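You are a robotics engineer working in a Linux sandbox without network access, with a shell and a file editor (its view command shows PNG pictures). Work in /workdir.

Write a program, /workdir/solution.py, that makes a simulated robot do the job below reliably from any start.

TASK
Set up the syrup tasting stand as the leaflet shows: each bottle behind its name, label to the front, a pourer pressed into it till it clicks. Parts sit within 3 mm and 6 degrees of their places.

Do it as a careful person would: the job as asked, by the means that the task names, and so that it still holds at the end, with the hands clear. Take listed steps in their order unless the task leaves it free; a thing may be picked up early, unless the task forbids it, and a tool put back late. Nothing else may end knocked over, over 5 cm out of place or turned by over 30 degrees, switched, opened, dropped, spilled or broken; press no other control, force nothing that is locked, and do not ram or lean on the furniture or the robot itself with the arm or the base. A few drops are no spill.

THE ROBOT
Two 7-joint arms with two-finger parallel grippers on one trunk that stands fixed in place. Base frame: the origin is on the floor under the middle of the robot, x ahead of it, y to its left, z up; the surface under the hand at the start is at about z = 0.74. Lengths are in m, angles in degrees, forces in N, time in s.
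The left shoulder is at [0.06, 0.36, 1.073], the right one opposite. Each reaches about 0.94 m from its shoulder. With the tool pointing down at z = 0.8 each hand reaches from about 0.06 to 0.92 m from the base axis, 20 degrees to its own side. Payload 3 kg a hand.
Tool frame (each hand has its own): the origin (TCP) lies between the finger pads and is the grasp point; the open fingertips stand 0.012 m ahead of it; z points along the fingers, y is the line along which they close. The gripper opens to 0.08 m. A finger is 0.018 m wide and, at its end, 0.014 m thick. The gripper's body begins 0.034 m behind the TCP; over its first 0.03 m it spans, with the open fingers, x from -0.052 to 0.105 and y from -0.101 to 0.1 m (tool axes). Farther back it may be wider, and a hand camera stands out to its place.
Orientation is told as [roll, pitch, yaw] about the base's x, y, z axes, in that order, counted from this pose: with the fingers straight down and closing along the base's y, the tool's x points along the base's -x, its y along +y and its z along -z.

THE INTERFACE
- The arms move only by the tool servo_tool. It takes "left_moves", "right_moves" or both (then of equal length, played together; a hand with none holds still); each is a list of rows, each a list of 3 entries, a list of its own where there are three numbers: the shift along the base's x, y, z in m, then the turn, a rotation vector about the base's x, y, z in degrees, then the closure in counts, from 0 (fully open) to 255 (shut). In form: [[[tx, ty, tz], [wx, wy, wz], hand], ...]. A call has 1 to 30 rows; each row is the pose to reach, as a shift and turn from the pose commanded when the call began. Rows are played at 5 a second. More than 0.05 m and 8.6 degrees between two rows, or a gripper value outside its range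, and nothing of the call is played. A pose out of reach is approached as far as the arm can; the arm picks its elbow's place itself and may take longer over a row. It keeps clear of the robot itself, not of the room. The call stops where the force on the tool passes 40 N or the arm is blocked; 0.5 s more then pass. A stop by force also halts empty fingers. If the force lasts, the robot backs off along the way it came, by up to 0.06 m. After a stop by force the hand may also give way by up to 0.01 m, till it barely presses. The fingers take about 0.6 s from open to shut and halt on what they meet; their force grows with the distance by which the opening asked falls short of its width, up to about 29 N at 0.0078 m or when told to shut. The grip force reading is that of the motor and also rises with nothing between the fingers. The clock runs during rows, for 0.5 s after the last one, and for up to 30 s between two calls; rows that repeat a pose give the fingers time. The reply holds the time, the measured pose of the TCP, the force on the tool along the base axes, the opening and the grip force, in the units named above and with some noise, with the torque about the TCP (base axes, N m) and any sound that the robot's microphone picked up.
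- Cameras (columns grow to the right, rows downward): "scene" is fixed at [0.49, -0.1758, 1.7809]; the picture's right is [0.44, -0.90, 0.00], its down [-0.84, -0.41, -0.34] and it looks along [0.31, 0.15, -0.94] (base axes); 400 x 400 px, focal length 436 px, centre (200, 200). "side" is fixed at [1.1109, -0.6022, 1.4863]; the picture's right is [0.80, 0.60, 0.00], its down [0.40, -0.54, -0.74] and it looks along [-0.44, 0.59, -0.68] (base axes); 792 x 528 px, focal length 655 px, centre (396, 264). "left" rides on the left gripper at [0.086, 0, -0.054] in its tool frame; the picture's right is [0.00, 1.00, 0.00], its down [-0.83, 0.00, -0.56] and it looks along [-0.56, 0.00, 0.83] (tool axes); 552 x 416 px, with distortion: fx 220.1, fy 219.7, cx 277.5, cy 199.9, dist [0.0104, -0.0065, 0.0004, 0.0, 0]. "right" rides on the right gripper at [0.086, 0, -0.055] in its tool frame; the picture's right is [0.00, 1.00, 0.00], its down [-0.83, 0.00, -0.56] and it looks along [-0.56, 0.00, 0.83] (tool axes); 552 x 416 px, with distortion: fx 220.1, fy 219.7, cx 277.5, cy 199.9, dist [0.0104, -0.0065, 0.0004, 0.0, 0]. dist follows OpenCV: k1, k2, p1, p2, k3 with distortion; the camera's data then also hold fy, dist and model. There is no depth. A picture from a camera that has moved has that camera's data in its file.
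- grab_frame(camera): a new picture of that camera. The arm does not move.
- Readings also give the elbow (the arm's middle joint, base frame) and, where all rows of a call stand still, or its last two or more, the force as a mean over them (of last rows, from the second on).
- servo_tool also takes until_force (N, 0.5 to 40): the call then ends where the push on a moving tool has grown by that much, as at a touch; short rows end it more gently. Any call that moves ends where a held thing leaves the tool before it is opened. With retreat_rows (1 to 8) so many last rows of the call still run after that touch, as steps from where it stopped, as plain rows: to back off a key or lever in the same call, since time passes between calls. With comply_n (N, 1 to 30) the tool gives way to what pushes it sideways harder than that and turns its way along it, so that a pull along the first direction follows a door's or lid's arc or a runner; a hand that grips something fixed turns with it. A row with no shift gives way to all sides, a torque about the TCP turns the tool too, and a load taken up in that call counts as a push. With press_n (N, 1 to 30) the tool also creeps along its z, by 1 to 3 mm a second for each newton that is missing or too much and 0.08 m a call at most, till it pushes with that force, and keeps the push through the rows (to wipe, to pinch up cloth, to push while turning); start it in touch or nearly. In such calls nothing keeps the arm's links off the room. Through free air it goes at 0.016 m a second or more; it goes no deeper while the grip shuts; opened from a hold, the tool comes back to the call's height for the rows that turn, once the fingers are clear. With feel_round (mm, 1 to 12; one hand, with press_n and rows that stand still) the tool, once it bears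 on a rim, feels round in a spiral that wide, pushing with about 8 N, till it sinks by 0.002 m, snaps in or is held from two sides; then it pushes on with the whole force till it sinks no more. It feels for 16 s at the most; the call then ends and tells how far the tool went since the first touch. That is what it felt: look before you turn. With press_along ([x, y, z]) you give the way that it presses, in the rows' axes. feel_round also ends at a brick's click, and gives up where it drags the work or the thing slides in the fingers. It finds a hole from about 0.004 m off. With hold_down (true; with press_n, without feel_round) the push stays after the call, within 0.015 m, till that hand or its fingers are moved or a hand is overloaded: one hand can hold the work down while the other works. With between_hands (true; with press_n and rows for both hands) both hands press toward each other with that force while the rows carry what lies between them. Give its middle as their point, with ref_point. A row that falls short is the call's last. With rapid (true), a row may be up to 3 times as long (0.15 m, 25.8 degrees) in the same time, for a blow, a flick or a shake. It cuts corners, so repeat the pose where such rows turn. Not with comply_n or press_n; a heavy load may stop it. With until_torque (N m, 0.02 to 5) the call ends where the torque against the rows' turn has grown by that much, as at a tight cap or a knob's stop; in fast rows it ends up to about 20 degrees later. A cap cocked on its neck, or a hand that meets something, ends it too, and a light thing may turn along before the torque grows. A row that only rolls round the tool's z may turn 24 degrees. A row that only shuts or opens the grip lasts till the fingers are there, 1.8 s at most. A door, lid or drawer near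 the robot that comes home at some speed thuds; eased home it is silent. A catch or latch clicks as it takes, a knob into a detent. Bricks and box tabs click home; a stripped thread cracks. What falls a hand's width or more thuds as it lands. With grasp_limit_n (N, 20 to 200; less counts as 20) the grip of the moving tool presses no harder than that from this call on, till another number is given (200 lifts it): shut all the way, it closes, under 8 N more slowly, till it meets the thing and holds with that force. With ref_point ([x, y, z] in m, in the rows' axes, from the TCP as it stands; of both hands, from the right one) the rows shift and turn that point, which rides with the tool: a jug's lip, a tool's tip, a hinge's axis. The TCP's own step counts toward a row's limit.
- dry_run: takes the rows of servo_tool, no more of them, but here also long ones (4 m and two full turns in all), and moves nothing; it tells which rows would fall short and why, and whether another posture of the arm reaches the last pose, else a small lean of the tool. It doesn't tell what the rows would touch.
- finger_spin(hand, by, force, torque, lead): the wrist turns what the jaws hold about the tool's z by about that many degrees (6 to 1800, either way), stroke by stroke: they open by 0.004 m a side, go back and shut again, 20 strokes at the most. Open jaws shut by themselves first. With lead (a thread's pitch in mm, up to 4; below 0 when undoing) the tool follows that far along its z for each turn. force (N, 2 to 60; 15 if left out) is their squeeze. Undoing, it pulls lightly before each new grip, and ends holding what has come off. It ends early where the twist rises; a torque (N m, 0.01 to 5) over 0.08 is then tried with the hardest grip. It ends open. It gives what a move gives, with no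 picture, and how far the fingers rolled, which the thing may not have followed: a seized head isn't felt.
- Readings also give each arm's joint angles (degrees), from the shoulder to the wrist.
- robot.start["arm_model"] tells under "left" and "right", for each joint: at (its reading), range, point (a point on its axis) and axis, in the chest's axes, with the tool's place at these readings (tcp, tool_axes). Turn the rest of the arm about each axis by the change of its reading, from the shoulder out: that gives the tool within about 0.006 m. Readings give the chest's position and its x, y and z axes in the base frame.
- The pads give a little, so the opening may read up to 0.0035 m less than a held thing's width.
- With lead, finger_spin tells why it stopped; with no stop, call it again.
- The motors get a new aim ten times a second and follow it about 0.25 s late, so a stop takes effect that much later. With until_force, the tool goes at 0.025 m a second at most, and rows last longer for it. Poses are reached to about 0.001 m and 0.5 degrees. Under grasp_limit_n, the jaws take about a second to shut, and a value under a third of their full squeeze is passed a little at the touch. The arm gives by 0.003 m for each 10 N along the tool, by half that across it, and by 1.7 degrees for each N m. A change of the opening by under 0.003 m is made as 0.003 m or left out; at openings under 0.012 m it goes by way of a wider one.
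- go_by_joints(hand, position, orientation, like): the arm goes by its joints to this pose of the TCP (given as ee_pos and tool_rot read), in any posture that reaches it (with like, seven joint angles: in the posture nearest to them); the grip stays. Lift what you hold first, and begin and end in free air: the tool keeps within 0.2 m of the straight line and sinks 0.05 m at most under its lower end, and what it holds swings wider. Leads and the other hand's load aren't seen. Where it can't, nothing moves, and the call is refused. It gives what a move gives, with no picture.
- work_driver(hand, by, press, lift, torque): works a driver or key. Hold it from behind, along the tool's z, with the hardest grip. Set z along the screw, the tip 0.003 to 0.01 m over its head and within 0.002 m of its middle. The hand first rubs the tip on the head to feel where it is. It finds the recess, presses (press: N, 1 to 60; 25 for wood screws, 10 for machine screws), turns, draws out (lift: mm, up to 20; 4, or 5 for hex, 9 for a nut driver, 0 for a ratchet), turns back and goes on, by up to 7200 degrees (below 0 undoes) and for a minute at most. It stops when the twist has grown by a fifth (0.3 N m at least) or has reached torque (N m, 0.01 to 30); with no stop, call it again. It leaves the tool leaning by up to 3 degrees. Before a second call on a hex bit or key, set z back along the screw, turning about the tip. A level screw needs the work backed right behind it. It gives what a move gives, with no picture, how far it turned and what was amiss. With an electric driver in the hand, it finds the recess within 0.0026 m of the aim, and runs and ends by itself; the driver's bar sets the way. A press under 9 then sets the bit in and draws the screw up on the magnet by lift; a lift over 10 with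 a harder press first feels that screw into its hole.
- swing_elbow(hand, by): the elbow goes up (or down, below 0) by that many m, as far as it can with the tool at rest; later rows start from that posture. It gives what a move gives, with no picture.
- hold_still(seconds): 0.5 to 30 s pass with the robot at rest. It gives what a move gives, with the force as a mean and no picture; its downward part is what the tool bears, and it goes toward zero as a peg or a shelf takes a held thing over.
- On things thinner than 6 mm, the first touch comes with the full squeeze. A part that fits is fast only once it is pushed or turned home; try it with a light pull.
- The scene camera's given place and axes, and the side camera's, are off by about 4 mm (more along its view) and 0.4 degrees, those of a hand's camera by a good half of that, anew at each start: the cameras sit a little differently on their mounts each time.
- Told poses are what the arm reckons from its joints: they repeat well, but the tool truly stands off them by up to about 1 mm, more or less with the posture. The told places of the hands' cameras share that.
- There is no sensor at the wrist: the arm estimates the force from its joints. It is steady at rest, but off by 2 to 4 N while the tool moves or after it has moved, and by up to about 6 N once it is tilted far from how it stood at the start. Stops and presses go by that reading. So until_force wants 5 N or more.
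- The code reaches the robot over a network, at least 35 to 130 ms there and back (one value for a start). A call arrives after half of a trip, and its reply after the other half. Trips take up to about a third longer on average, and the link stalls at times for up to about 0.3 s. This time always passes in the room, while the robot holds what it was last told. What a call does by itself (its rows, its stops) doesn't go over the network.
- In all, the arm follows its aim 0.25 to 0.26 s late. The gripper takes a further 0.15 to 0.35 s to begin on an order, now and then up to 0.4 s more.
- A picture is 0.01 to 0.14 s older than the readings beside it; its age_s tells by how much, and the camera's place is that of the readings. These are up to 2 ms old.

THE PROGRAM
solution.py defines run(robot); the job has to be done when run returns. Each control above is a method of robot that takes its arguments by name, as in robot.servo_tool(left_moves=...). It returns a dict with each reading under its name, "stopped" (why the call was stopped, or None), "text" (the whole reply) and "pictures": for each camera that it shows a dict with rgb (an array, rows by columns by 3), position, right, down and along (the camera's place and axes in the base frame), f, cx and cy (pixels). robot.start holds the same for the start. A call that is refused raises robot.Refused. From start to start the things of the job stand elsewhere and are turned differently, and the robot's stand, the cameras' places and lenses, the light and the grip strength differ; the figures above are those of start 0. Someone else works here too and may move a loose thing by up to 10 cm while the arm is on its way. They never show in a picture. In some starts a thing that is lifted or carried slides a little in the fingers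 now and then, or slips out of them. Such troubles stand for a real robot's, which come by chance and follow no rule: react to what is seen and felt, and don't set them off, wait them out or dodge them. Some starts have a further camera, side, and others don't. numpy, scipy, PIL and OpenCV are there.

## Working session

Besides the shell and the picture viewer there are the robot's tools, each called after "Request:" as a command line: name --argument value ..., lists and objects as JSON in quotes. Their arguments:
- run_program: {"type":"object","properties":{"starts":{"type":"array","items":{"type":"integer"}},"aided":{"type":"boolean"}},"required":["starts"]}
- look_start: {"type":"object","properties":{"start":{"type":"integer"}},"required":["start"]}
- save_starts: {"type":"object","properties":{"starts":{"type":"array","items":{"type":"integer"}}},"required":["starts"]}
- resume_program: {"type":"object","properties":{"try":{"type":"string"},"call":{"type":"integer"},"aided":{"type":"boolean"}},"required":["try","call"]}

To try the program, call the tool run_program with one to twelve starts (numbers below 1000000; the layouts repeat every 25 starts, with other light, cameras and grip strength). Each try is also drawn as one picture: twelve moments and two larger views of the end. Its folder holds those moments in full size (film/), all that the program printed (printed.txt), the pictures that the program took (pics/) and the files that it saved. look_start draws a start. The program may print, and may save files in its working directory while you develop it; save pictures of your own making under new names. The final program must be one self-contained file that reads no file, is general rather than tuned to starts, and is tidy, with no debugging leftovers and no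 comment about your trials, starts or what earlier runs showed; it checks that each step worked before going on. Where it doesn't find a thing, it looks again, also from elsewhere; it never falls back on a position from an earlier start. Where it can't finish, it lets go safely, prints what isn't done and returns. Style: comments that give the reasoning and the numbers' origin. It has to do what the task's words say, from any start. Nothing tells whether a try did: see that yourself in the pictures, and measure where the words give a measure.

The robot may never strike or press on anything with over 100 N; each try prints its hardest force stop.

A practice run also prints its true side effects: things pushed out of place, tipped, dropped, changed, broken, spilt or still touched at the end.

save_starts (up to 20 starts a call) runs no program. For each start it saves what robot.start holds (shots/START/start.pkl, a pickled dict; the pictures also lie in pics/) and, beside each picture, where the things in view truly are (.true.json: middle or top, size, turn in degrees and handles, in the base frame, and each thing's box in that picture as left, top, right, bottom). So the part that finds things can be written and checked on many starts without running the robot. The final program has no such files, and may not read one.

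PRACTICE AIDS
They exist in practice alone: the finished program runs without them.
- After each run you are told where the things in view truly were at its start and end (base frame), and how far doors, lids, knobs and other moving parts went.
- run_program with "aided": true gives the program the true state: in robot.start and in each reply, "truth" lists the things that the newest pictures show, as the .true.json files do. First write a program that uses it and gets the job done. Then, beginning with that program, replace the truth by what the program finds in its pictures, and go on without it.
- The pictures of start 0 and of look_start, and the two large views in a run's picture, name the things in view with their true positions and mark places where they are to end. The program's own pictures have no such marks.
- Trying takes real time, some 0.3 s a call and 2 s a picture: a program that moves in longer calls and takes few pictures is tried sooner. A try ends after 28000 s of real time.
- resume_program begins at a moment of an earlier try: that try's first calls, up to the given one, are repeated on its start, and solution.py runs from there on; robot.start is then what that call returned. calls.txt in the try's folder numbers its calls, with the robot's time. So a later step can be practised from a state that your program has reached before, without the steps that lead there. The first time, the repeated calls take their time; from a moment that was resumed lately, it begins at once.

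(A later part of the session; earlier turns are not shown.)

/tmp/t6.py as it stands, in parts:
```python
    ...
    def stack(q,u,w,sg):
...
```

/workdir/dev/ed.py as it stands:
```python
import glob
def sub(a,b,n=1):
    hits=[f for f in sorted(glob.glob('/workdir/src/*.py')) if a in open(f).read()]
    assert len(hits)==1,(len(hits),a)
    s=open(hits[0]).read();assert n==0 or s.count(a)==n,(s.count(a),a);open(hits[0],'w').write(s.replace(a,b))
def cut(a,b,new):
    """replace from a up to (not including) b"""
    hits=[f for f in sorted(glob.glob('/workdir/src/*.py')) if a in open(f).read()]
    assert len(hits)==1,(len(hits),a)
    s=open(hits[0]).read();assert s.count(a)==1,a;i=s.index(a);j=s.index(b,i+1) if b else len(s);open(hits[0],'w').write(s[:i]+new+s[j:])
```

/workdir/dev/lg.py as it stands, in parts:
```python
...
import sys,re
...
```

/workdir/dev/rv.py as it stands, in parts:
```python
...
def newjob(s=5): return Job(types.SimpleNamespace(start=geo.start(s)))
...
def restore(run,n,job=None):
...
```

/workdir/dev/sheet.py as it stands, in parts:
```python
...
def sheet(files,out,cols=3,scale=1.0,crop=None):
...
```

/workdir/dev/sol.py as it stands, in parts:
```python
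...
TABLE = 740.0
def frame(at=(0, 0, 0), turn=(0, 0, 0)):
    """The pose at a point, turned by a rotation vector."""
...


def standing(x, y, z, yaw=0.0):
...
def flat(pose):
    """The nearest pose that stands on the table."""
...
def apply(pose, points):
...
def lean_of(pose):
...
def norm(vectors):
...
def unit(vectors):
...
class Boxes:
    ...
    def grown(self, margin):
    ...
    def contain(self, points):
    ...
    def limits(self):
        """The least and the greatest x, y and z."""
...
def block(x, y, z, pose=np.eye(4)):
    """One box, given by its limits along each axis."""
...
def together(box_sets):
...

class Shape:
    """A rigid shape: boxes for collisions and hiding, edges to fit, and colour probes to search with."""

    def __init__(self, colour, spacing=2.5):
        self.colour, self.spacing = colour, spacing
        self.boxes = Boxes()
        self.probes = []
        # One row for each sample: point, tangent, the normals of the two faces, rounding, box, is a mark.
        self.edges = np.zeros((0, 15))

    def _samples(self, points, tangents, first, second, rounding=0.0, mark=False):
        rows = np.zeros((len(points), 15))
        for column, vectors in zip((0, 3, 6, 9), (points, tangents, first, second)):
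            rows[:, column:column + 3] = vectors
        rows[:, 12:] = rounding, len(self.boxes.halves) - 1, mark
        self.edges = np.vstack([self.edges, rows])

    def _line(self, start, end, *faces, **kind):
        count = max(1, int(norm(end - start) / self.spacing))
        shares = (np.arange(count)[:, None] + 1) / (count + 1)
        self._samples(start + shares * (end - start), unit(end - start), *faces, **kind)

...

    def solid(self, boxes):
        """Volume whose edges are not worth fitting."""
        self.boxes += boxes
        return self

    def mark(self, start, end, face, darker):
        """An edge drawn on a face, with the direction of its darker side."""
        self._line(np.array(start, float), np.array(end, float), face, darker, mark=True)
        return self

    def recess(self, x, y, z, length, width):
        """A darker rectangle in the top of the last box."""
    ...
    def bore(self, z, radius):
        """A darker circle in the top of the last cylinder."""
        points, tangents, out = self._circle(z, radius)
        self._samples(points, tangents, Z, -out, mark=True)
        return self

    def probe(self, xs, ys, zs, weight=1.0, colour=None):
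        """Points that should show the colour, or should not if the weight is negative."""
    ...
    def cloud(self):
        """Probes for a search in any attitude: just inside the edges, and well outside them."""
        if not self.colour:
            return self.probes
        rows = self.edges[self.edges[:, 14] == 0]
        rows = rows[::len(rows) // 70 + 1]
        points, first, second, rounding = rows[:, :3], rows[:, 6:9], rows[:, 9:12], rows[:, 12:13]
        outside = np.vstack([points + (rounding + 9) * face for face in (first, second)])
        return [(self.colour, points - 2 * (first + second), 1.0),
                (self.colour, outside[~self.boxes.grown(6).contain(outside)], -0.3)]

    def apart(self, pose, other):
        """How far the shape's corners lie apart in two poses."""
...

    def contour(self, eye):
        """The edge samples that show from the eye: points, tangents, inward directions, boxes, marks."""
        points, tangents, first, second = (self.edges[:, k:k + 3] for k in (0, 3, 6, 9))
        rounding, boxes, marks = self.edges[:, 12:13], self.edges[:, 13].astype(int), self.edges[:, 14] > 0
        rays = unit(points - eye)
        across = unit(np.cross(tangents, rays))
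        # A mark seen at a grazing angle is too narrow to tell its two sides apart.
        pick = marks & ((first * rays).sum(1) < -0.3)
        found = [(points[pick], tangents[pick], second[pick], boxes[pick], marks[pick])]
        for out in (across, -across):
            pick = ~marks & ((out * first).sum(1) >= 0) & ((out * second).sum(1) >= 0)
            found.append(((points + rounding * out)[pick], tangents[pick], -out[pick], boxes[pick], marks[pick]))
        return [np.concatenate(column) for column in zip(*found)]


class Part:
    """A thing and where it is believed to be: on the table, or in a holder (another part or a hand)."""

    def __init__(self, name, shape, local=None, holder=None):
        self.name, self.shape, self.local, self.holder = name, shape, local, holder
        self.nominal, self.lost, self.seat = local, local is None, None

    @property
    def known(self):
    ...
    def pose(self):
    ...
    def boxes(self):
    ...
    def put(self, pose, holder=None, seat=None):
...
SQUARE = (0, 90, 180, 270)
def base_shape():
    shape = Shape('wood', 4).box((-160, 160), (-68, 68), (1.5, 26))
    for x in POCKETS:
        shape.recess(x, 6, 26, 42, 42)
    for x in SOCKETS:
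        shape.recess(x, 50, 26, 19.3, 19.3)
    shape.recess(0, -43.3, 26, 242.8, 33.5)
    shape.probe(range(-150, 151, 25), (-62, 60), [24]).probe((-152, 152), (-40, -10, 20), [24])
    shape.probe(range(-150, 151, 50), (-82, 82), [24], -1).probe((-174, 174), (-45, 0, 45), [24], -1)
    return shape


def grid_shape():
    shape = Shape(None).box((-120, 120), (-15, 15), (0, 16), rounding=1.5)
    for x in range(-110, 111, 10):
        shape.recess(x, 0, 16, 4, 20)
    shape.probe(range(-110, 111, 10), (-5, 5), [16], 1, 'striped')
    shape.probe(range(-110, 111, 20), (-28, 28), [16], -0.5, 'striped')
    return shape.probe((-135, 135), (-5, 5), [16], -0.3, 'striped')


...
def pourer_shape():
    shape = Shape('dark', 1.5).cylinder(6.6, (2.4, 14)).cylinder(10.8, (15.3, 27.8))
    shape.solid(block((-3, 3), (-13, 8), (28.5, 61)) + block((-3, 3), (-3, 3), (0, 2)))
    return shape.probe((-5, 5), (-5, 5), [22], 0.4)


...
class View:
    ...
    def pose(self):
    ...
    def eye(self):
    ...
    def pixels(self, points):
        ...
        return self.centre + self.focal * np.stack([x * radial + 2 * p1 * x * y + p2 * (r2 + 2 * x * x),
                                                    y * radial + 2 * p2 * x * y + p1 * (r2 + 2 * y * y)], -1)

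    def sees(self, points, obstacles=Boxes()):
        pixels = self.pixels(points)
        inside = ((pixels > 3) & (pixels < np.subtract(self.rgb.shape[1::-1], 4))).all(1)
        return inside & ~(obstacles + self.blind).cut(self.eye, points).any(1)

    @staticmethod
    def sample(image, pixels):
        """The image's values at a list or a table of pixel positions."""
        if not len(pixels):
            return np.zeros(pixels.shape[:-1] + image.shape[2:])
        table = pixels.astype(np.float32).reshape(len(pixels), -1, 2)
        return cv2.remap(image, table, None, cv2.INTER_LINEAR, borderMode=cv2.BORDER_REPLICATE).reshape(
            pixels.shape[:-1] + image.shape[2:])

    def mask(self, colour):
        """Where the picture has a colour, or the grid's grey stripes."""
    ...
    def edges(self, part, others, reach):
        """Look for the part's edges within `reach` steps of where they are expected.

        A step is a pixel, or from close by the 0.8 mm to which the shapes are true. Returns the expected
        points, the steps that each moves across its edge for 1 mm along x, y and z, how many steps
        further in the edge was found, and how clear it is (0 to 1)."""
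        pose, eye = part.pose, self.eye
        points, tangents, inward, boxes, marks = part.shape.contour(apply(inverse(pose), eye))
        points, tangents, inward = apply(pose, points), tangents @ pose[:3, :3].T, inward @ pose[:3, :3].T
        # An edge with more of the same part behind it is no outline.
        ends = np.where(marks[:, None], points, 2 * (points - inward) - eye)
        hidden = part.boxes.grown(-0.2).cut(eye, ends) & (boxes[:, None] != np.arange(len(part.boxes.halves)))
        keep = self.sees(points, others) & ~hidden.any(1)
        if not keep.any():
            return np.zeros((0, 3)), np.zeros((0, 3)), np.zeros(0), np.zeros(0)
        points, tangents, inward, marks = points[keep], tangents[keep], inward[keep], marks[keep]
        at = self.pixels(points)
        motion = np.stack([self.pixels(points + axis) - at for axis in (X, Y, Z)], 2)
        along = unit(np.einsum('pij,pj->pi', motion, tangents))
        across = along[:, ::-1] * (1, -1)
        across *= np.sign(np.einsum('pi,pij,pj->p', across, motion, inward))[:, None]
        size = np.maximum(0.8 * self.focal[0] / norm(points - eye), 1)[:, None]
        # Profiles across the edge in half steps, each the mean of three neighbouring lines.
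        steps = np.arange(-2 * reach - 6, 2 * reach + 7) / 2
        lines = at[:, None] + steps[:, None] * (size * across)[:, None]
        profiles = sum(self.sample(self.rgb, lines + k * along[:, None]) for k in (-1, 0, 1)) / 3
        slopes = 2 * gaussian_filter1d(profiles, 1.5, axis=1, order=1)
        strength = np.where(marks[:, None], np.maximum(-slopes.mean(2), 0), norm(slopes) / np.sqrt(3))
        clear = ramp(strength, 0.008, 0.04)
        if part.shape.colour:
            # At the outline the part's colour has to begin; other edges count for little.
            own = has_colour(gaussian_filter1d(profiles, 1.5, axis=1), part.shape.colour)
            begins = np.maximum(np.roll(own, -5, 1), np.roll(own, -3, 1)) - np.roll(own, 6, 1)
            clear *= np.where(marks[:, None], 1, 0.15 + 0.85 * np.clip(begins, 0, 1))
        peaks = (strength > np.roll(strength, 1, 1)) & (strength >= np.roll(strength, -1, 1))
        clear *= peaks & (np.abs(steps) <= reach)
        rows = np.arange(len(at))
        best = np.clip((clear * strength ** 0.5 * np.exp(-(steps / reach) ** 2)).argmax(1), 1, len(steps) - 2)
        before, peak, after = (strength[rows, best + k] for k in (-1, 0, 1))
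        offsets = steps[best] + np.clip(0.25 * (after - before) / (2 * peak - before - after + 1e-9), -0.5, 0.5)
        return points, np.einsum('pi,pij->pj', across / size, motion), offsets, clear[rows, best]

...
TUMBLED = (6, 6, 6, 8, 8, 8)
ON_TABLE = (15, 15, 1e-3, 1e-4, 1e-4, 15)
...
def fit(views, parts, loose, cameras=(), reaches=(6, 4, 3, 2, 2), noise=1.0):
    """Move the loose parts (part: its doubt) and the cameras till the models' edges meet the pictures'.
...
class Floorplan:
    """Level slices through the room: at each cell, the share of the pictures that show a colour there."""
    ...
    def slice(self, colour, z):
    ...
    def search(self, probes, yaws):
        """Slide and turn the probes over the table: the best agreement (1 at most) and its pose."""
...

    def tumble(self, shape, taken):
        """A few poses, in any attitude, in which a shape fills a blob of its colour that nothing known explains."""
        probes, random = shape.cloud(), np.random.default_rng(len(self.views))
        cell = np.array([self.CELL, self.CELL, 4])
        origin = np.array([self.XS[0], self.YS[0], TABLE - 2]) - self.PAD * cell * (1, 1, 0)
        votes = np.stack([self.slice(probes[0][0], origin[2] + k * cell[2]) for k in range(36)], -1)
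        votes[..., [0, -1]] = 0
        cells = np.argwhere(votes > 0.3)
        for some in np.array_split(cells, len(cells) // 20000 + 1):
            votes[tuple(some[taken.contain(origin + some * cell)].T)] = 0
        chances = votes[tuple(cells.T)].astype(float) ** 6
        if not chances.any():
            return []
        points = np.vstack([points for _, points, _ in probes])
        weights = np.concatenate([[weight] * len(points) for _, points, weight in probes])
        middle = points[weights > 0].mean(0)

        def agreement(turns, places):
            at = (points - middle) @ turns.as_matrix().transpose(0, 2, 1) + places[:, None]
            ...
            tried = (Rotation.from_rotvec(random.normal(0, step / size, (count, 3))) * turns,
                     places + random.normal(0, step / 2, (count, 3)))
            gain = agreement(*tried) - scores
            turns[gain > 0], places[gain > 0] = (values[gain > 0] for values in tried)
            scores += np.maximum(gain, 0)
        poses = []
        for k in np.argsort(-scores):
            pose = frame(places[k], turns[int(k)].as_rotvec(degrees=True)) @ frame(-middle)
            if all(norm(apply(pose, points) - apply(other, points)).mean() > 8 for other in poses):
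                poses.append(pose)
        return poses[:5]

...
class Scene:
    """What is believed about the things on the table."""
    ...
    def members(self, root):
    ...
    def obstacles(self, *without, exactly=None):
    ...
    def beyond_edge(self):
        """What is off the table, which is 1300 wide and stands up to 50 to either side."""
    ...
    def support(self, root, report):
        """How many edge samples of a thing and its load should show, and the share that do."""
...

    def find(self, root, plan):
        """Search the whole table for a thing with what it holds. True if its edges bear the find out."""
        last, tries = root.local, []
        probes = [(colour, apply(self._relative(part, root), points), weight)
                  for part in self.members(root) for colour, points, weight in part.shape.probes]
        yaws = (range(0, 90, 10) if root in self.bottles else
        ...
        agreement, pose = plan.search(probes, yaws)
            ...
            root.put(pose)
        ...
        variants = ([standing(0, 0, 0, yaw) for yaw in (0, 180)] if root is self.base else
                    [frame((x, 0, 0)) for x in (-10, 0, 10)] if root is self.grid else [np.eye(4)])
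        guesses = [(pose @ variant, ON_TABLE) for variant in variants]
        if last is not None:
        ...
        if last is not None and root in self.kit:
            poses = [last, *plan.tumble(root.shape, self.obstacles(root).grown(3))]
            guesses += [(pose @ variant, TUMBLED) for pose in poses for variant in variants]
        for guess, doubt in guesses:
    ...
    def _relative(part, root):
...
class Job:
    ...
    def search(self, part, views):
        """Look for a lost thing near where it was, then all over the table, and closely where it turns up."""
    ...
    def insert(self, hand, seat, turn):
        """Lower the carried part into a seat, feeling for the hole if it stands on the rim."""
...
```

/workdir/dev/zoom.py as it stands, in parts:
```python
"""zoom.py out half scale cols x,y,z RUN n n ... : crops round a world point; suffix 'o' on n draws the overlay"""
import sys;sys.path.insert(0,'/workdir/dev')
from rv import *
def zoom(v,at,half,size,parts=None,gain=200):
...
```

View /workdir/v/a.png

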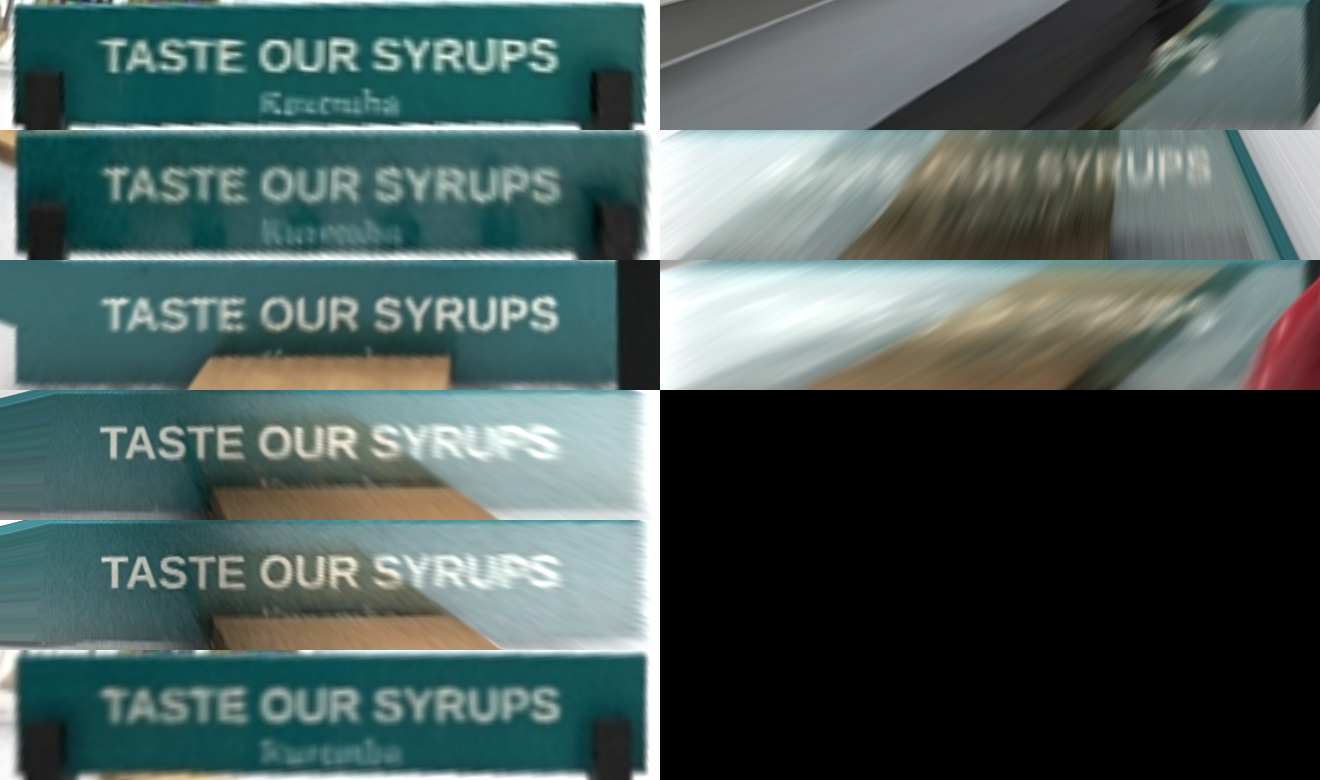

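```bash
cd /workdir && cp -r src src_017 && cat > /tmp/e.py <<'E'
import sys;sys.path.insert(0,'/workdir/dev')
from ed import *
sub('''class Shape:
    """A rigid shape''','''# Kinds of edges: the outline of the shape's own colour, a mark drawn on a face, the outline of bare steel.
OUTLINE, MARK, STEEL = range(3)


class Shape:
    """A rigid shape''')
sub("the normals of the two faces, rounding, box, is a mark.","the normals of the two faces, rounding, box, kind.")
sub("rounding=0.0, mark=False):","rounding=0.0, kind=OUTLINE):")
sub("len(self.boxes.halves) - 1, mark","len(self.boxes.halves) - 1, kind")
sub("def _line(self, start, end, *faces, **kind):","def _line(self, start, end, *faces, **traits):")
sub("*faces, **kind)\n","*faces, **traits)\n")
sub("face, darker, mark=True)","face, darker, kind=MARK)")
sub("Z, -out, mark=True)","Z, -out, kind=MARK)")
sub("self.edges[self.edges[:, 14] == 0]","self.edges[self.edges[:, 14] == OUTLINE]")
sub('''    def solid(self, boxes):''','''    def tube(self, radius, length, pose):
        """A steel tube along the z axis of a pose."""
        self.boxes += block((-radius, radius), (-radius, radius), (0, length), pose)
        self._line(*apply(pose, [0 * Z, length * Z]), 0, 0, rounding=radius, kind=STEEL)
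        return self

    def solid(self, boxes):''')
cut('    def contour(self, eye):','class Part:','''    def contour(self, eye):
        """The edge samples that show from the eye: points, tangents, inward directions, boxes, kinds."""
        points, tangents, first, second = (self.edges[:, k:k + 3] for k in (0, 3, 6, 9))
        rounding, (boxes, kinds) = self.edges[:, 12:13], self.edges[:, 13:].T.astype(int)
        rays = unit(points - eye)
        across = unit(np.cross(tangents, rays))
        # A mark seen at a grazing angle is too narrow to tell its two sides apart.
        pick = (kinds == MARK) & ((first * rays).sum(1) < -0.3)
        found = [(points[pick], tangents[pick], second[pick], boxes[pick], kinds[pick])]
        for out in (across, -across):
            pick = (kinds != MARK) & ((out * first).sum(1) >= 0) & ((out * second).sum(1) >= 0)
            found.append(((points + rounding * out)[pick], tangents[pick], -out[pick], boxes[pick], kinds[pick]))
        return [np.concatenate(column) for column in zip(*found)]


''')
sub("points, tangents, inward, boxes, marks = part","points, tangents, inward, boxes, kinds = part")
sub("ends = np.where(marks[:, None], points,","ends = np.where(kinds[:, None] == MARK, points,")
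sub("points, tangents, inward, marks = points[keep], tangents[keep], inward[keep], marks[keep]","points, tangents, inward, kinds = points[keep], tangents[keep], inward[keep], kinds[keep, None]")
sub("strength = np.where(marks[:, None], np.max","strength = np.where(kinds == MARK, np.max")
sub("clear *= np.where(marks[:, None], 1, 0.15 + 0.85 * np.clip(begins, 0, 1))","clear *= np.where(kinds == OUTLINE, 0.15 + 0.85 * np.clip(begins, 0, 1), 1)")
sub('''    shape.solid(block((-3, 3), (-13, 8), (28.5, 61)) + block((-3, 3), (-3, 3), (0, 2)))
''','''    shape.tube(3, 16, frame(28 * Z)).tube(3, 19, frame(44 * Z, 35 * X)).solid(block((-3, 3), (-3, 3), (0, 2)))
''')
E
python3 /tmp/e.py; cat > /tmp/a.py <<'E'
import sys;sys.path.insert(0,'/workdir/dev')
from zoom import *
ims=[];job=newjob();C=[]
for run in ['014_start25','014_start26','014_start29','014_start30']:
    N=len(glob.glob(f'runs/{run}/v*.pkl'))
    for n in range(11,N+1):
        job,v=restore(run,n,job);v.all=job.scene.parts
        for k,p in enumerate(job.scene.pourers):
            if not p.known or p.holder.name=='jaws':continue
            P=apply(p.pose,[(0,0,35),(0,-8,58)]);d=v.eye-P.mean(0)
            if v.sees(P,job.scene.obstacles(p)).all(): C.append((abs(unit(d)@p.pose[:3,0])/norm(d),run,n,k))
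C.sort(reverse=True)
for q,run,n,k in C[:8]:
    job,v=restore(run,n,job);v.all=job.scene.parts;p=job.scene.pourers[k]
    fit([v],v.all,{p:(2,2,.1,.01,.01,.01)})
    ims.append(zoom(v,apply(p.pose,[0,0,40]),30,400,[p]));print(q,run,n,k)
sheet(ims,'v/a.png',4,1)
E
python3 /tmp/a.py
```

```text
0.005535536268231866 014_start26 55 1
0.004728288611219033 014_start26 57 3
0.004673548520356117 014_start29 53 3
0.004655909399174553 014_start25 52 1
0.0045726482156686135 014_start29 51 1
0.004329182630694619 014_start26 51 2
0.004303562340338634 014_start26 48 1
0.004288334641570324 014_start26 45 0
```

View /workdir/v/a.png

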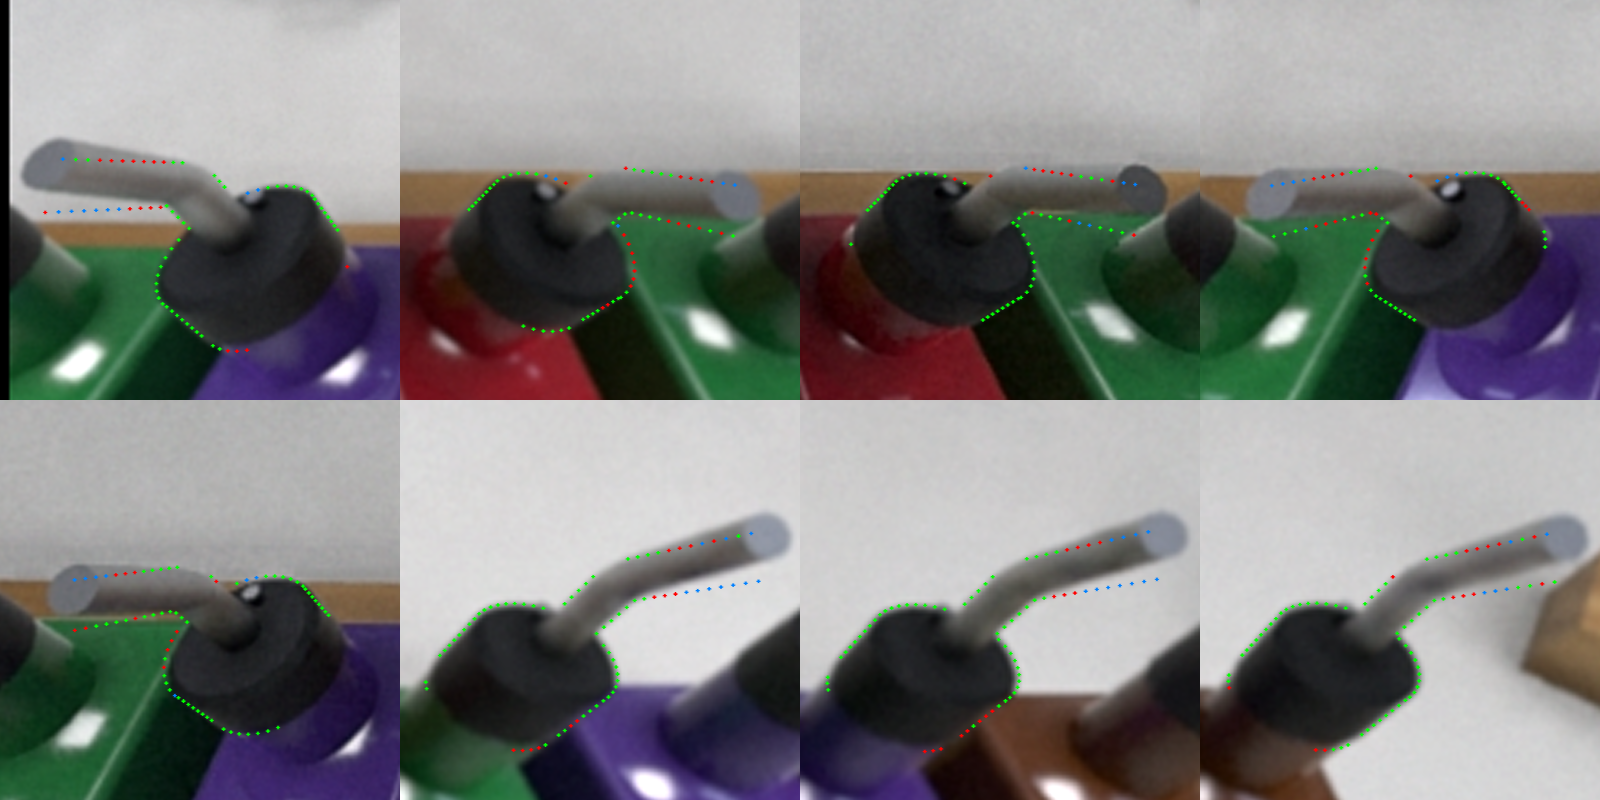

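```bash
cd /workdir && cat >> /tmp/a.py <<'E'
D=[]
for q,run,n,k in C[:24]:
    job,v=restore(run,n,job);p=job.scene.pourers[k]
    fit([v],job.scene.parts,{p:(2,2,.1,.01,.01,.01)});D.append((v,p.pose,job.scene.obstacles(p)))
R=[]
for r,zb,a in itertools.product((2.5,2.7,2.9),(42,43,44,45),(22,24,26,28,30)):
    s=Shape('dark',1.5).tube(r,zb-28,frame(28*Z)).tube(r,62-zb,frame(zb*Z,a*X));t=0;n=0
    for v,pose,o in D:
        _,_,off,cl=v.edges(Part('p',s,pose),o,2);t+=(np.exp(-off**2/.5)*(cl>.3)).sum();n+=len(off)
    R.append((t/n,r,zb,a))
print(*sorted(R)[-6:],sep='\n')
E
python3 /tmp/a.py | tail -6
```

```text
(np.float64(0.2785975540672856), 2.9, 42, 26)
(np.float64(0.27968372058035906), 2.9, 44, 30)
(np.float64(0.2812810640745734), 2.9, 45, 30)
(np.float64(0.28697278282143074), 2.9, 42, 24)
(np.float64(0.2957979890062818), 2.9, 44, 28)
(np.float64(0.2979619816824754), 2.9, 43, 26)
```

```bash
cd /workdir && python3 - <<'E'
import sys;sys.path.insert(0,'/workdir/dev')
from ed import *
sub("shape.tube(3, 16, frame(28 * Z)).tube(3, 19, frame(44 * Z, 35 * X))","shape.tube(2.9, 15, frame(28 * Z)).tube(2.9, 20, frame(43 * Z, 26 * X))")
E
sed -i 's/(2,2,.1,.01,.01,.01)/(2,2,1,1,1,5)/' /tmp/a.py; python3 /tmp/a.py | tail -6
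```

```text
(np.float64(0.28859257762651874), 2.7, 44, 28)
(np.float64(0.2925288689915351), 2.7, 43, 26)
(np.float64(0.30652441486115234), 2.9, 42, 24)
(np.float64(0.31489010032613823), 2.9, 45, 30)
(np.float64(0.3341219077831178), 2.9, 43, 26)
(np.float64(0.3464081904147902), 2.9, 44, 28)
```

View /workdir/v/a.png

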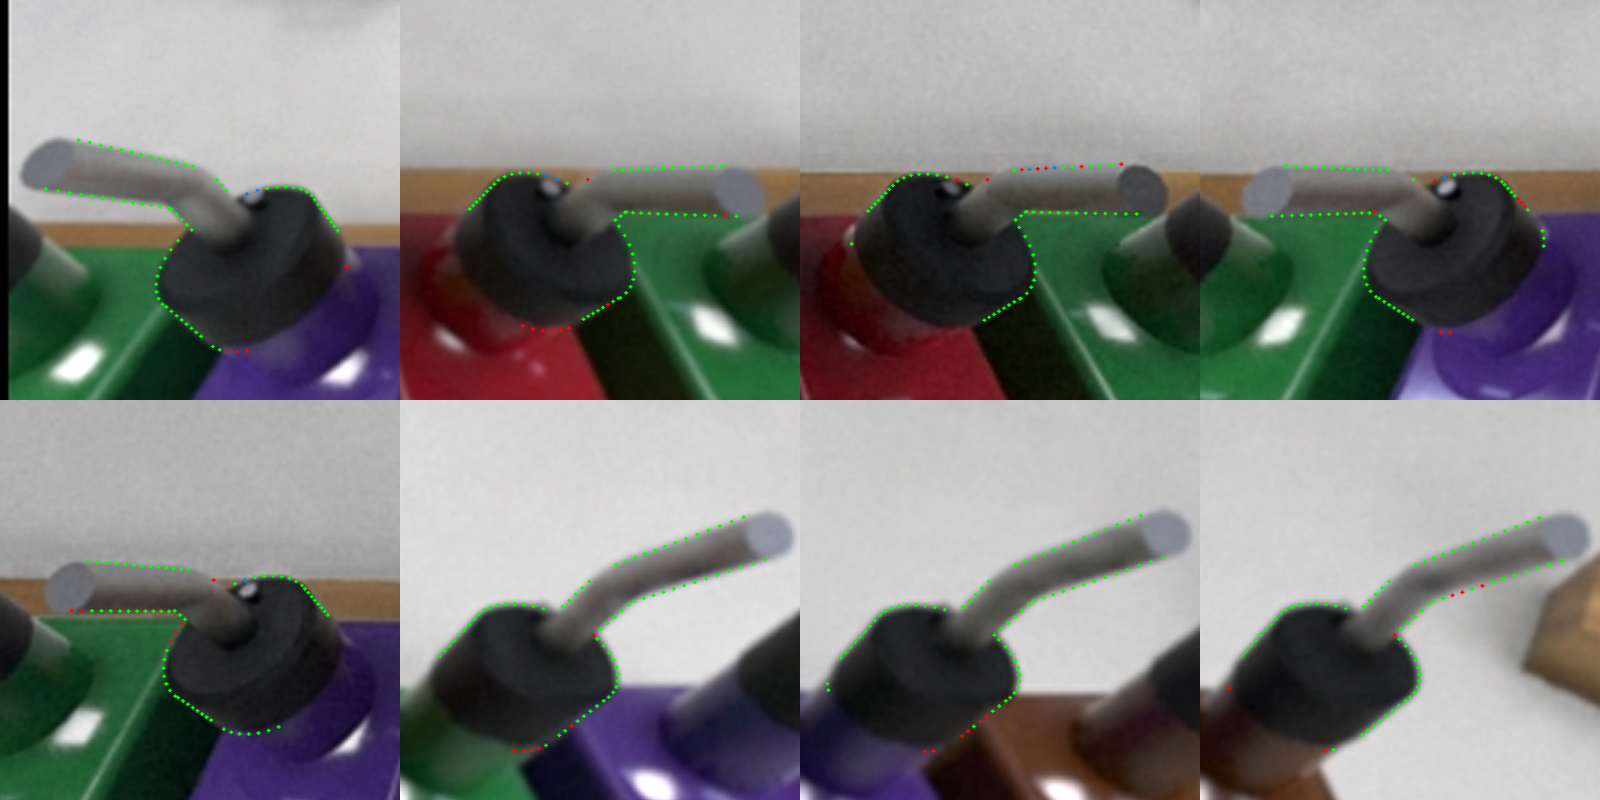

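```bash
cd /workdir && cat > /tmp/e.py <<'E'
import sys;sys.path.insert(0,'/workdir/dev')
from ed import *
sub("shape.tube(2.9, 15, frame(28 * Z)).tube(2.9, 20, frame(43 * Z, 26 * X))","shape.tube(2.9, 16, frame(28 * Z)).tube(2.9, 19, frame(44 * Z, 28 * X))")
cut('    def tumble(self, shape, taken):','        chances = votes','''    def tumble(self, shape, others, alike):
        """A few poses, in any attitude, in which a shape fills a blob of its colour that nothing known explains.

        `others` are the boxes of all that is known, `alike` of those things that have the same colour."""
        probes, random = shape.cloud(), np.random.default_rng(len(self.views))
        colour, cell = probes[0][0], np.array([self.CELL, self.CELL, 4])
        origin = np.array([self.XS[0], self.YS[0], TABLE - 2]) - self.PAD * cell * (1, 1, 0)
        votes = np.stack([self.slice(colour, origin[2] + k * cell[2]) for k in range(52)], -1)
        cells = np.argwhere(votes[..., 1:-1] > 0.2) + (0, 0, 1)
        cells = cells[np.argsort(-votes[tuple(cells.T)])[:60000]]
        votes[:] = 0
        for some in np.array_split(cells, len(cells) // 5000 + 1):
            some = some[~others.grown(2).contain(origin + some * cell)]
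            points, shown = origin + some * cell, np.zeros((2, len(some)))
            for view in self.views:
                # A picture cannot tell if the cell is hidden, or has something of the same colour behind it.
                tells = view.sees(points, others) & ~alike.cut(view.eye, 4 * points - 3 * view.eye).any(1)
                shown += tells * view.sample(view.mask(colour), view.pixels(points)), tells
            votes[tuple(some.T)] = shown[0] / np.maximum(shown[1], 2.5)
''')
sub('''            if all(norm(apply(pose, points) - apply(other, points)).mean() > 8 for other in poses):''',
'''            if all(norm(apply(pose, points)[:, None] - apply(other, points)).min(1).mean() > 5 for other in poses):''')
sub('''            poses = [last, *plan.tumble(root.shape, self.obstacles(root).grown(3))]
''','''            alike = together(part.boxes.grown(2) for part in self.kit
                             if part.known and part is not root and part.shape.colour == root.shape.colour)
            poses = [last, *plan.tumble(root.shape, self.obstacles(root), alike)]
''')
sub('''[frame((x, 0, 0)) for x in (-10, 0, 10)] if root is self.grid else [np.eye(4)])''','''[frame((x, 0, 0)) for x in (-10, 0, 10)] if root is self.grid else
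                    [standing(0, 0, 0, yaw) for yaw in range(0, 360, 60)] if root in self.pourers else [np.eye(4)])''')
E
python3 /tmp/e.py; python3 dev/lg.py 016_start33 400 450 'look #|find|search|review' | cut -c1-110; cat > dev/ft.py <<'E'
"""ft.py RUN first last name : run Scene.find on logged views"""
import sys;sys.path.insert(0,'/workdir/dev')
from zoom import *
run,a,b,name=sys.argv[1],int(sys.argv[2]),int(sys.argv[3]),sys.argv[4]
job=newjob();V=[restore(run,n,job)[1] for n in range(a,b+1)];restore(run,a,job);sc=job.scene
part=[p for p in sc.kit if name in p.name and not p.holder][0];part.lost=True
_f=sol.fit;T=[]
def f(views,parts,loose,*a,**k):
    p0=part.pose;r=_f(views,parts,loose,*a,**k);n,s=r[part];T.append((n*s*s,n,s,apply(p0,[0,0,20]),apply(part.pose,[0,0,20]),part.pose[:3,2],part.pose[:3,1]));return r
sol.fit=f
t=time.time();ok=sc.find(part,Floorplan(V));print(ok,f'{time.time()-t:.1f}s',len(T))
np.set_printoptions(precision=1)
for x in sorted(T,key=lambda x:-x[0])[:int(sys.argv[5]) if len(sys.argv)>5 else 10]: print(f'{x[0]:.0f} n{x[1]} s{x[2]:.2f}',*x[3:])
for v in V:
    for tr in v.truth:
        if name in tr['name'] and tr.get('tilt',0)>3: last=tr
print(last['centre'],last['tilt'],last['yaw'])
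mid=part.boxes.limits().mean(0);size=np.ptp(part.boxes.limits(),axis=0).max()
for v in V:v.all=sc.parts
sheet([zoom(v,mid,size*.6+10,330,[part]) for v in sorted(V,key=lambda v:norm(v.eye-mid)+1000*(not v.sees(mid[None])[0]))[:5]],'v/a.png',5,1)
E
```

```text
400 look #89 right (616.4,-417.5,843.8 y-2.6 l0.2) open 80.1
408 find_lost .
408 search pourer .
408 find_near pourer .
411 look #90 left (565.7,-190.8,922.1 y20.0 l19.8) open 80.1
414 look #91 right (629.6,-226.7,921.4 y100.1 l20.0) open 79.8
417 look #92 left (628.1,-158.1,939.6 y-119.9 l0.3) open 80.1
417 find pourer .
417 review
419 look #93 left (659.9,479.1,1000.3 y-75.2 l0.4) open 80.1
421 look #94 left (620.3,300.2,1019.6 y0.1 l0.2) open 80.1
423 look #95 left (659.5,29.6,1000.3 y68.1 l0.6) open 80.1
425 look #96 left (660.6,30.0,1000.3 y-14.9 l0.2) open 80.1
427 look #97 left (660.0,30.6,1000.1 y-105.0 l0.4) open 80.1
430 look #98 right (659.9,-480.3,1000.3 y75.0 l0.2) open 79.8
432 look #99 right (620.0,-299.6,1020.4 y-0.3 l0.3) open 79.8
434 look #100 right (660.4,-30.6,999.7 y-67.8 l0.3) open 79.8
436 look #101 right (659.8,-29.8,999.8 y14.9 l0.3) open 79.8
438 look #102 right (659.8,-30.5,999.8 y105.2 l0.4) open 79.8
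438 find pourer .
438 find_near pourer .
440 look #103 right (827.2,-364.7,998.0 y180.0 l0.2) open 79.8
443 look #104 right (786.2,-331.0,939.3 y80.0 l0.6) open 79.8
445 look #105 right (779.7,-364.9,1068.6 y0.0 l0.3) open 79.8
445 find pourer .
445 find_lost .
445 search pourer .
445 find_near pourer .
448 look #106 right (751.6,-317.3,921.3 y-60.0 l19.8) open 79.8
```

```bash
cd /workdir && python3 dev/ft.py 016_start33 90 92 pourer 8; python3 dev/ft.py 016_start33 90 102 pourer 14
```

```text
False 7.9s 31
10 n232 s0.21 [592.6 -74.6 911.6] [590.4 -74.4 909.1] [-0.5  0.1  0.8] [-0.9 -0.1 -0.5]
10 n226 s0.21 [592.6 -74.6 911.6] [590.6 -74.5 909.3] [-0.5  0.1  0.9] [ 0.5 -0.8  0.4]
10 n227 s0.21 [592.6 -74.6 911.6] [590.5 -74.4 909.2] [-0.5  0.1  0.9] [0.4 0.9 0.1]
9 n226 s0.20 [592.6 -74.6 911.6] [590.6 -74.5 909.4] [-0.5  0.1  0.9] [-0.4 -0.9 -0.1]
9 n230 s0.20 [592.6 -74.6 911.6] [590.7 -74.5 909.5] [-0.5  0.1  0.9] [-0.5  0.8 -0.4]
9 n232 s0.19 [592.6 -74.6 911.6] [590.4 -74.4 909.3] [-0.5  0.1  0.9] [0.9 0.1 0.5]
5 n201 s0.16 [ 458.1 -157.4  873. ] [ 456.9 -158.2  873.5] [0.3 0.9 0.2] [ 0.9 -0.4  0.1]
5 n203 s0.16 [ 458.1 -157.4  873. ] [ 456.6 -158.2  873.3] [0.3 0.9 0.2] [ 0.4 -0.3  0.9]
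[0.61, -0.335, 0.771] 90 83.0
True 31.6s 37
21 n35 s0.77 [ 789. -377.  760.] [ 782.  -365.8  760. ] [0. 0. 1.] [-0.5 -0.9  0. ]
15 n33 s0.67 [ 789. -377.  760.] [ 777.7 -364.2  760. ] [-0.  0.  1.] [1.  0.1 0. ]
12 n12 s1.00 [ 789. -377.  760.] [ 778.6 -366.4  760. ] [-0.  0.  1.] [-0.6  0.8 -0. ]
10 n17 s0.76 [ 789. -377.  760.] [ 779.7 -365.   760. ] [-0.  0.  1.] [ 0.6 -0.8  0. ]
8 n12 s0.83 [ 789. -377.  760.] [ 778.9 -365.8  760. ] [-0.  0.  1.] [-1.  -0.1 -0. ]
8 n297 s0.16 [492.8 420.1 837. ] [501.  430.2 848.2] [-0.2 -0.7  0.6] [-0.1  0.7  0.7]
8 n327 s0.15 [492.2 430.2 835. ] [495.1 437.5 843.6] [ 0.6 -0.8 -0.2] [-0.2 -0.4  0.9]
7 n286 s0.16 [488.6 441.5 839.9] [494.2 443.2 849. ] [-0.7  0.6  0.4] [ 0.2 -0.4  0.9]
6 n327 s0.14 [492.2 430.2 835. ] [494.6 436.9 842.6] [ 0.6 -0.8 -0.2] [0.6 0.2 0.8]
6 n10 s0.80 [ 789. -377.  760.] [ 778.  -365.5  760. ] [-0.  0.  1.] [ 0.4  0.9 -0. ]
6 n319 s0.14 [492.8 420.1 837. ] [498.2 427.1 843.2] [-0.3 -0.8  0.5] [0.8 0.1 0.6]
6 n283 s0.15 [488.6 441.5 839.9] [496.2 442.9 849.9] [-0.6  0.7  0.5] [-0.6 -0.7  0.4]
6 n285 s0.15 [488.6 441.5 839.9] [495.5 444.1 851.1] [-0.6  0.7  0.5] [0.8 0.3 0.5]
6 n329 s0.13 [492.2 430.2 835. ] [493.9 436.2 841.4] [ 0.6 -0.8 -0.3] [-0.8 -0.6  0.2]
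[0.61, -0.335, 0.771] 90 83.0
```

View /workdir/v/a.png

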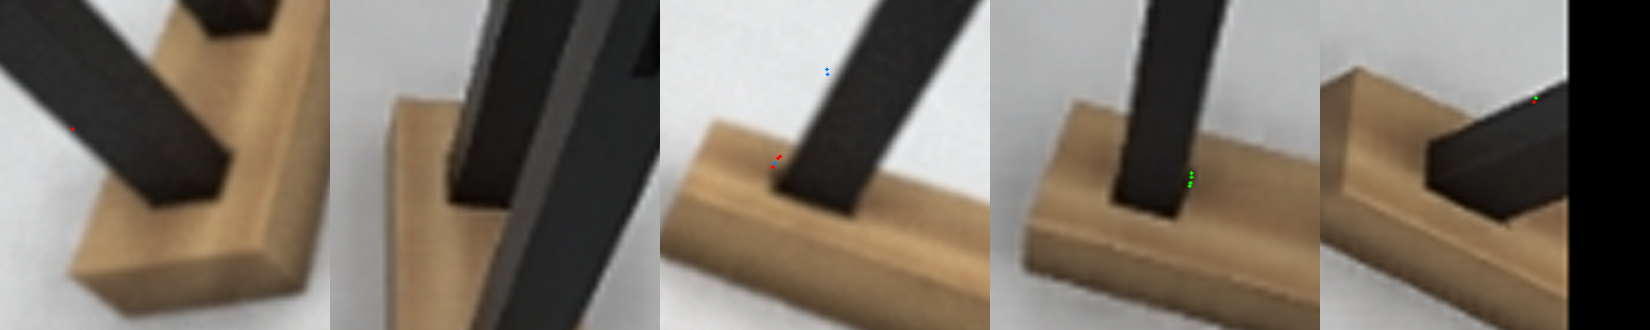

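```bash
cd /workdir && cat > /tmp/e.py <<'E'
import sys;sys.path.insert(0,'/workdir/dev')
from ed import *
sub("poses = [last, *plan.tumble(root.shape, self.obstacles(root), alike)]","poses = [last, *plan.tumble(root.shape, self.obstacles(root), alike + self.beyond_edge())]")
E
python3 /tmp/e.py; python3 dev/ft.py 016_start33 90 92 pourer 8; python3 dev/ft.py 016_start33 90 102 pourer 14
```

```text
True 7.4s 19
115 n199 s0.76 [ 621.1 -336.3  773.6] [ 622.4 -338.5  771. ] [-1.   0.2  0.1] [ 0.1 -0.   1. ]
109 n198 s0.74 [ 621.1 -336.3  773.6] [ 622.5 -338.4  770.7] [-1.   0.2  0.1] [-0.2 -0.9 -0.4]
79 n201 s0.63 [ 621.1 -336.3  773.6] [ 622.4 -338.5  770.7] [-1.   0.2  0.1] [0.2 0.9 0.4]
79 n198 s0.63 [ 621.1 -336.3  773.6] [ 622.5 -338.6  770.7] [-1.   0.2  0.1] [-0.1 -0.  -1. ]
76 n203 s0.61 [ 621.1 -336.3  773.6] [ 622.4 -338.6  770.7] [-1.   0.2  0.1] [ 0.1  0.8 -0.6]
73 n197 s0.61 [ 621.1 -336.3  773.6] [ 622.7 -338.8  770.6] [-0.9  0.3  0.2] [-0.1 -0.8  0.5]
0 n0 s0.00 [ 816. -479.  760.] [ 816. -479.  760.] [0. 0. 1.] [ 0. -1.  0.]
0 n0 s0.00 [ 816. -479.  760.] [ 816. -479.  760.] [0. 0. 1.] [ 0.9 -0.5  0. ]
[0.61, -0.335, 0.771] 90 83.0
True 27.8s 19
354 n694 s0.71 [ 621.3 -336.7  773.5] [ 622.6 -338.2  771.3] [-1.   0.2  0. ] [-0.2 -0.9 -0.4]
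294 n691 s0.65 [ 621.3 -336.7  773.5] [ 622.5 -338.2  772. ] [-1.   0.1  0.1] [-0.1 -0.9  0.5]
294 n682 s0.66 [ 621.3 -336.7  773.5] [ 622.8 -338.   772.1] [-1.   0.2  0.1] [ 0.1 -0.1  1. ]
285 n695 s0.64 [ 621.3 -336.7  773.5] [ 622.4 -338.2  771.3] [-1.   0.2  0. ] [0.2 0.9 0.4]
267 n674 s0.63 [ 621.3 -336.7  773.5] [ 622.3 -338.2  771.3] [-1.   0.2  0. ] [-0.1 -0.1 -1. ]
252 n657 s0.62 [ 621.3 -336.7  773.5] [ 622.7 -338.   771.9] [-1.   0.2  0.1] [ 0.1  0.8 -0.5]
21 n35 s0.77 [ 789. -377.  760.] [ 782.  -365.8  760. ] [0. 0. 1.] [-0.5 -0.9  0. ]
15 n33 s0.67 [ 789. -377.  760.] [ 777.7 -364.2  760. ] [-0.  0.  1.] [1.  0.1 0. ]
12 n12 s1.00 [ 789. -377.  760.] [ 778.6 -366.4  760. ] [-0.  0.  1.] [-0.6  0.8 -0. ]
10 n17 s0.76 [ 789. -377.  760.] [ 779.7 -365.   760. ] [-0.  0.  1.] [ 0.6 -0.8  0. ]
8 n12 s0.83 [ 789. -377.  760.] [ 778.9 -365.8  760. ] [-0.  0.  1.] [-1.  -0.1 -0. ]
6 n10 s0.80 [ 789. -377.  760.] [ 778.  -365.5  760. ] [-0.  0.  1.] [ 0.4  0.9 -0. ]
0 n0 s0.00 [ 620.6 -171.9  760. ] [ 620.6 -171.9  760. ] [0. 0. 1.] [ 1. -0.  0.]
0 n0 s0.00 [ 620.6 -171.9  760. ] [ 620.6 -171.9  760. ] [0. 0. 1.] [ 1. -0.  0.]
[0.61, -0.335, 0.771] 90 83.0
```

```bash
cd /workdir && cat > /tmp/e.py <<'E'
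import sys;sys.path.insert(0,'/workdir/dev')
from ed import *
cut('    def find(self, root, plan):','    @staticmethod\n    def _relative','''    def guesses(self, root, plan):
        """Poses that a thing may have by its colours and by where it last was, each with its doubt."""
        last, guesses = root.local, []
        if root in (self.grid, *self.bottles) or root not in self.kit:
            probes = [(colour, apply(self._relative(part, root), points), weight)
                      for part in self.members(root) for colour, points, weight in part.shape.probes]
            yaws = (range(0, 90, 10) if root in self.bottles else
                    range(-180, 180, 3) if root in (self.base, self.pourer_block) else range(-180, 0, 2))
            agreement, pose = plan.search(probes, yaws)
            guesses += [(pose, ON_TABLE)] * int(agreement > 0.2 or root is not self.leaflet)
        if last is not None:
            guesses.append((flat(last), ON_TABLE))
        if last is not None and root in self.kit:
            alike = together(part.boxes.grown(2) for part in self.kit
                             if part.known and part is not root and part.shape.colour == root.shape.colour)
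            poses = plan.tumble(root.shape, self.obstacles(root), alike + self.beyond_edge())
            guesses += [(pose, TUMBLED) for pose in (last, *poses)]
        return guesses

    def find(self, root, plan):
        """Search the whole table for a thing with what it holds. True if its edges bear the find out."""
        last, guesses = root.local, self.guesses(root, plan)
        if root is self.leaflet:
            for pose, _ in guesses[:1]:
                root.put(pose)
            return root.known

        def attempt(guess, doubt):
            root.put(guess)
            count, share = self.support(root, fit(plan.views, self.parts, {root: doubt}))
            # With more freedom any fit gets a little better.
            return count * share ** 2 * (1 if doubt is TUMBLED else 1.15), count, share, root.local, doubt

        best = max((attempt(*guess) for guess in guesses), key=lambda entry: entry[0])
        _, count, share, pose, _ = max(
            [best, *(attempt(best[3] @ variant, best[4]) for variant in root.shape.variants)],
            key=lambda entry: entry[0])
        if share < 0.35 or count < 80:
            root.local, root.lost = last, True
            return False
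        root.put(flat(pose) if lean_of(pose) < 4 and abs(pose[2, 3] - TABLE) < 4 else pose)
        if root in self.bottles:
            # Till its label is read, the face that looks up the most counts as the front.
            root.put(min((root.pose @ standing(0, 0, 0, yaw) for yaw in SQUARE), key=lambda pose: pose[2, 1]))
            self.unread.add(root)
        return True

''')
sub('''        self.probes = []
''','''        self.probes = []
        self.variants = []  # changes of pose that show in its edges but not in its colours
''')
sub('''    shape.recess(0, -43.3, 26, 242.8, 33.5)
''','''    shape.recess(0, -43.3, 26, 242.8, 33.5)
    shape.variants = [standing(0, 0, 0, 180)]
''')
sub('''    shape.probe(range(-110, 111, 10), (-5, 5), [16], 1, 'striped')
''','''    shape.variants = [frame(x * X) for x in (-10, 10)]
    shape.probe(range(-110, 111, 10), (-5, 5), [16], 1, 'striped')
''')
sub('''    return shape.probe((-5, 5), (-5, 5), [22], 0.4)''','''    shape.variants = [standing(0, 0, 0, yaw) for yaw in range(20, 360, 20)]
    return shape.probe((-5, 5), (-5, 5), [22], 0.4)''')
E
python3 /tmp/e.py; python3 dev/ft.py 016_start33 90 102 pourer 6;python3 dev/ft.py 016_start33 90 92 pourer 8; 
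```

```text
True 27.8s 20
353 n716 s0.70 [ 622.7 -338.   771.9] [ 622.5 -338.4  771.1] [-1.   0.1 -0. ] [-0.1 -0.9 -0.5]
352 n707 s0.71 [ 622.7 -338.   771.9] [ 622.4 -338.4  771.1] [-1.   0.1 -0. ] [-0.1 -0.9 -0.4]
352 n727 s0.70 [ 622.7 -338.   771.9] [ 622.5 -338.4  771. ] [-1.   0.1 -0. ] [-0.1 -0.8 -0.6]
335 n708 s0.69 [ 622.7 -338.   771.9] [ 622.3 -338.4  771.2] [-1.   0.1  0. ] [-0.1 -1.  -0.2]
293 n688 s0.65 [ 622.7 -338.   771.9] [ 622.3 -338.2  771.4] [-1.   0.2  0. ] [0.1 0.4 0.9]
292 n694 s0.65 [ 622.7 -338.   771.9] [ 622.7 -338.1  772.2] [-1.   0.2  0.1] [ 0.1 -0.4  0.9]
[0.61, -0.335, 0.771] 90 83.0
True 7.4s 20
133 n222 s0.77 [ 622.4 -338.5  771. ] [ 622.5 -339.1  769.7] [-1.   0.1 -0. ] [-0.1 -0.8 -0.6]
133 n220 s0.78 [ 622.4 -338.5  771. ] [ 622.4 -339.   769.9] [-1.   0.1  0. ] [-0.1 -0.9 -0.5]
115 n199 s0.76 [ 621.1 -336.3  773.6] [ 622.4 -338.5  771. ] [-1.   0.2  0.1] [ 0.1 -0.   1. ]
112 n203 s0.74 [ 622.4 -338.5  771. ] [ 622.4 -339.2  769.5] [-1.   0.1 -0. ] [0.1 0.8 0.6]
111 n205 s0.74 [ 622.4 -338.5  771. ] [ 622.2 -338.4  770.9] [-1.   0.2  0.1] [ 0.  -0.4  0.9]
108 n197 s0.74 [ 622.4 -338.5  771. ] [ 622.4 -338.6  770.6] [-1.   0.2  0.1] [0.1 0.4 0.9]
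103 n227 s0.67 [ 622.4 -338.5  771. ] [ 622.2 -338.6  770.5] [-1.   0.1  0. ] [-0.2 -0.9 -0.3]
103 n199 s0.72 [ 622.4 -338.5  771. ] [ 622.6 -338.6  770.8] [-1.   0.2  0.1] [-0.2 -1.   0.1]
[0.61, -0.335, 0.771] 90 83.0
```

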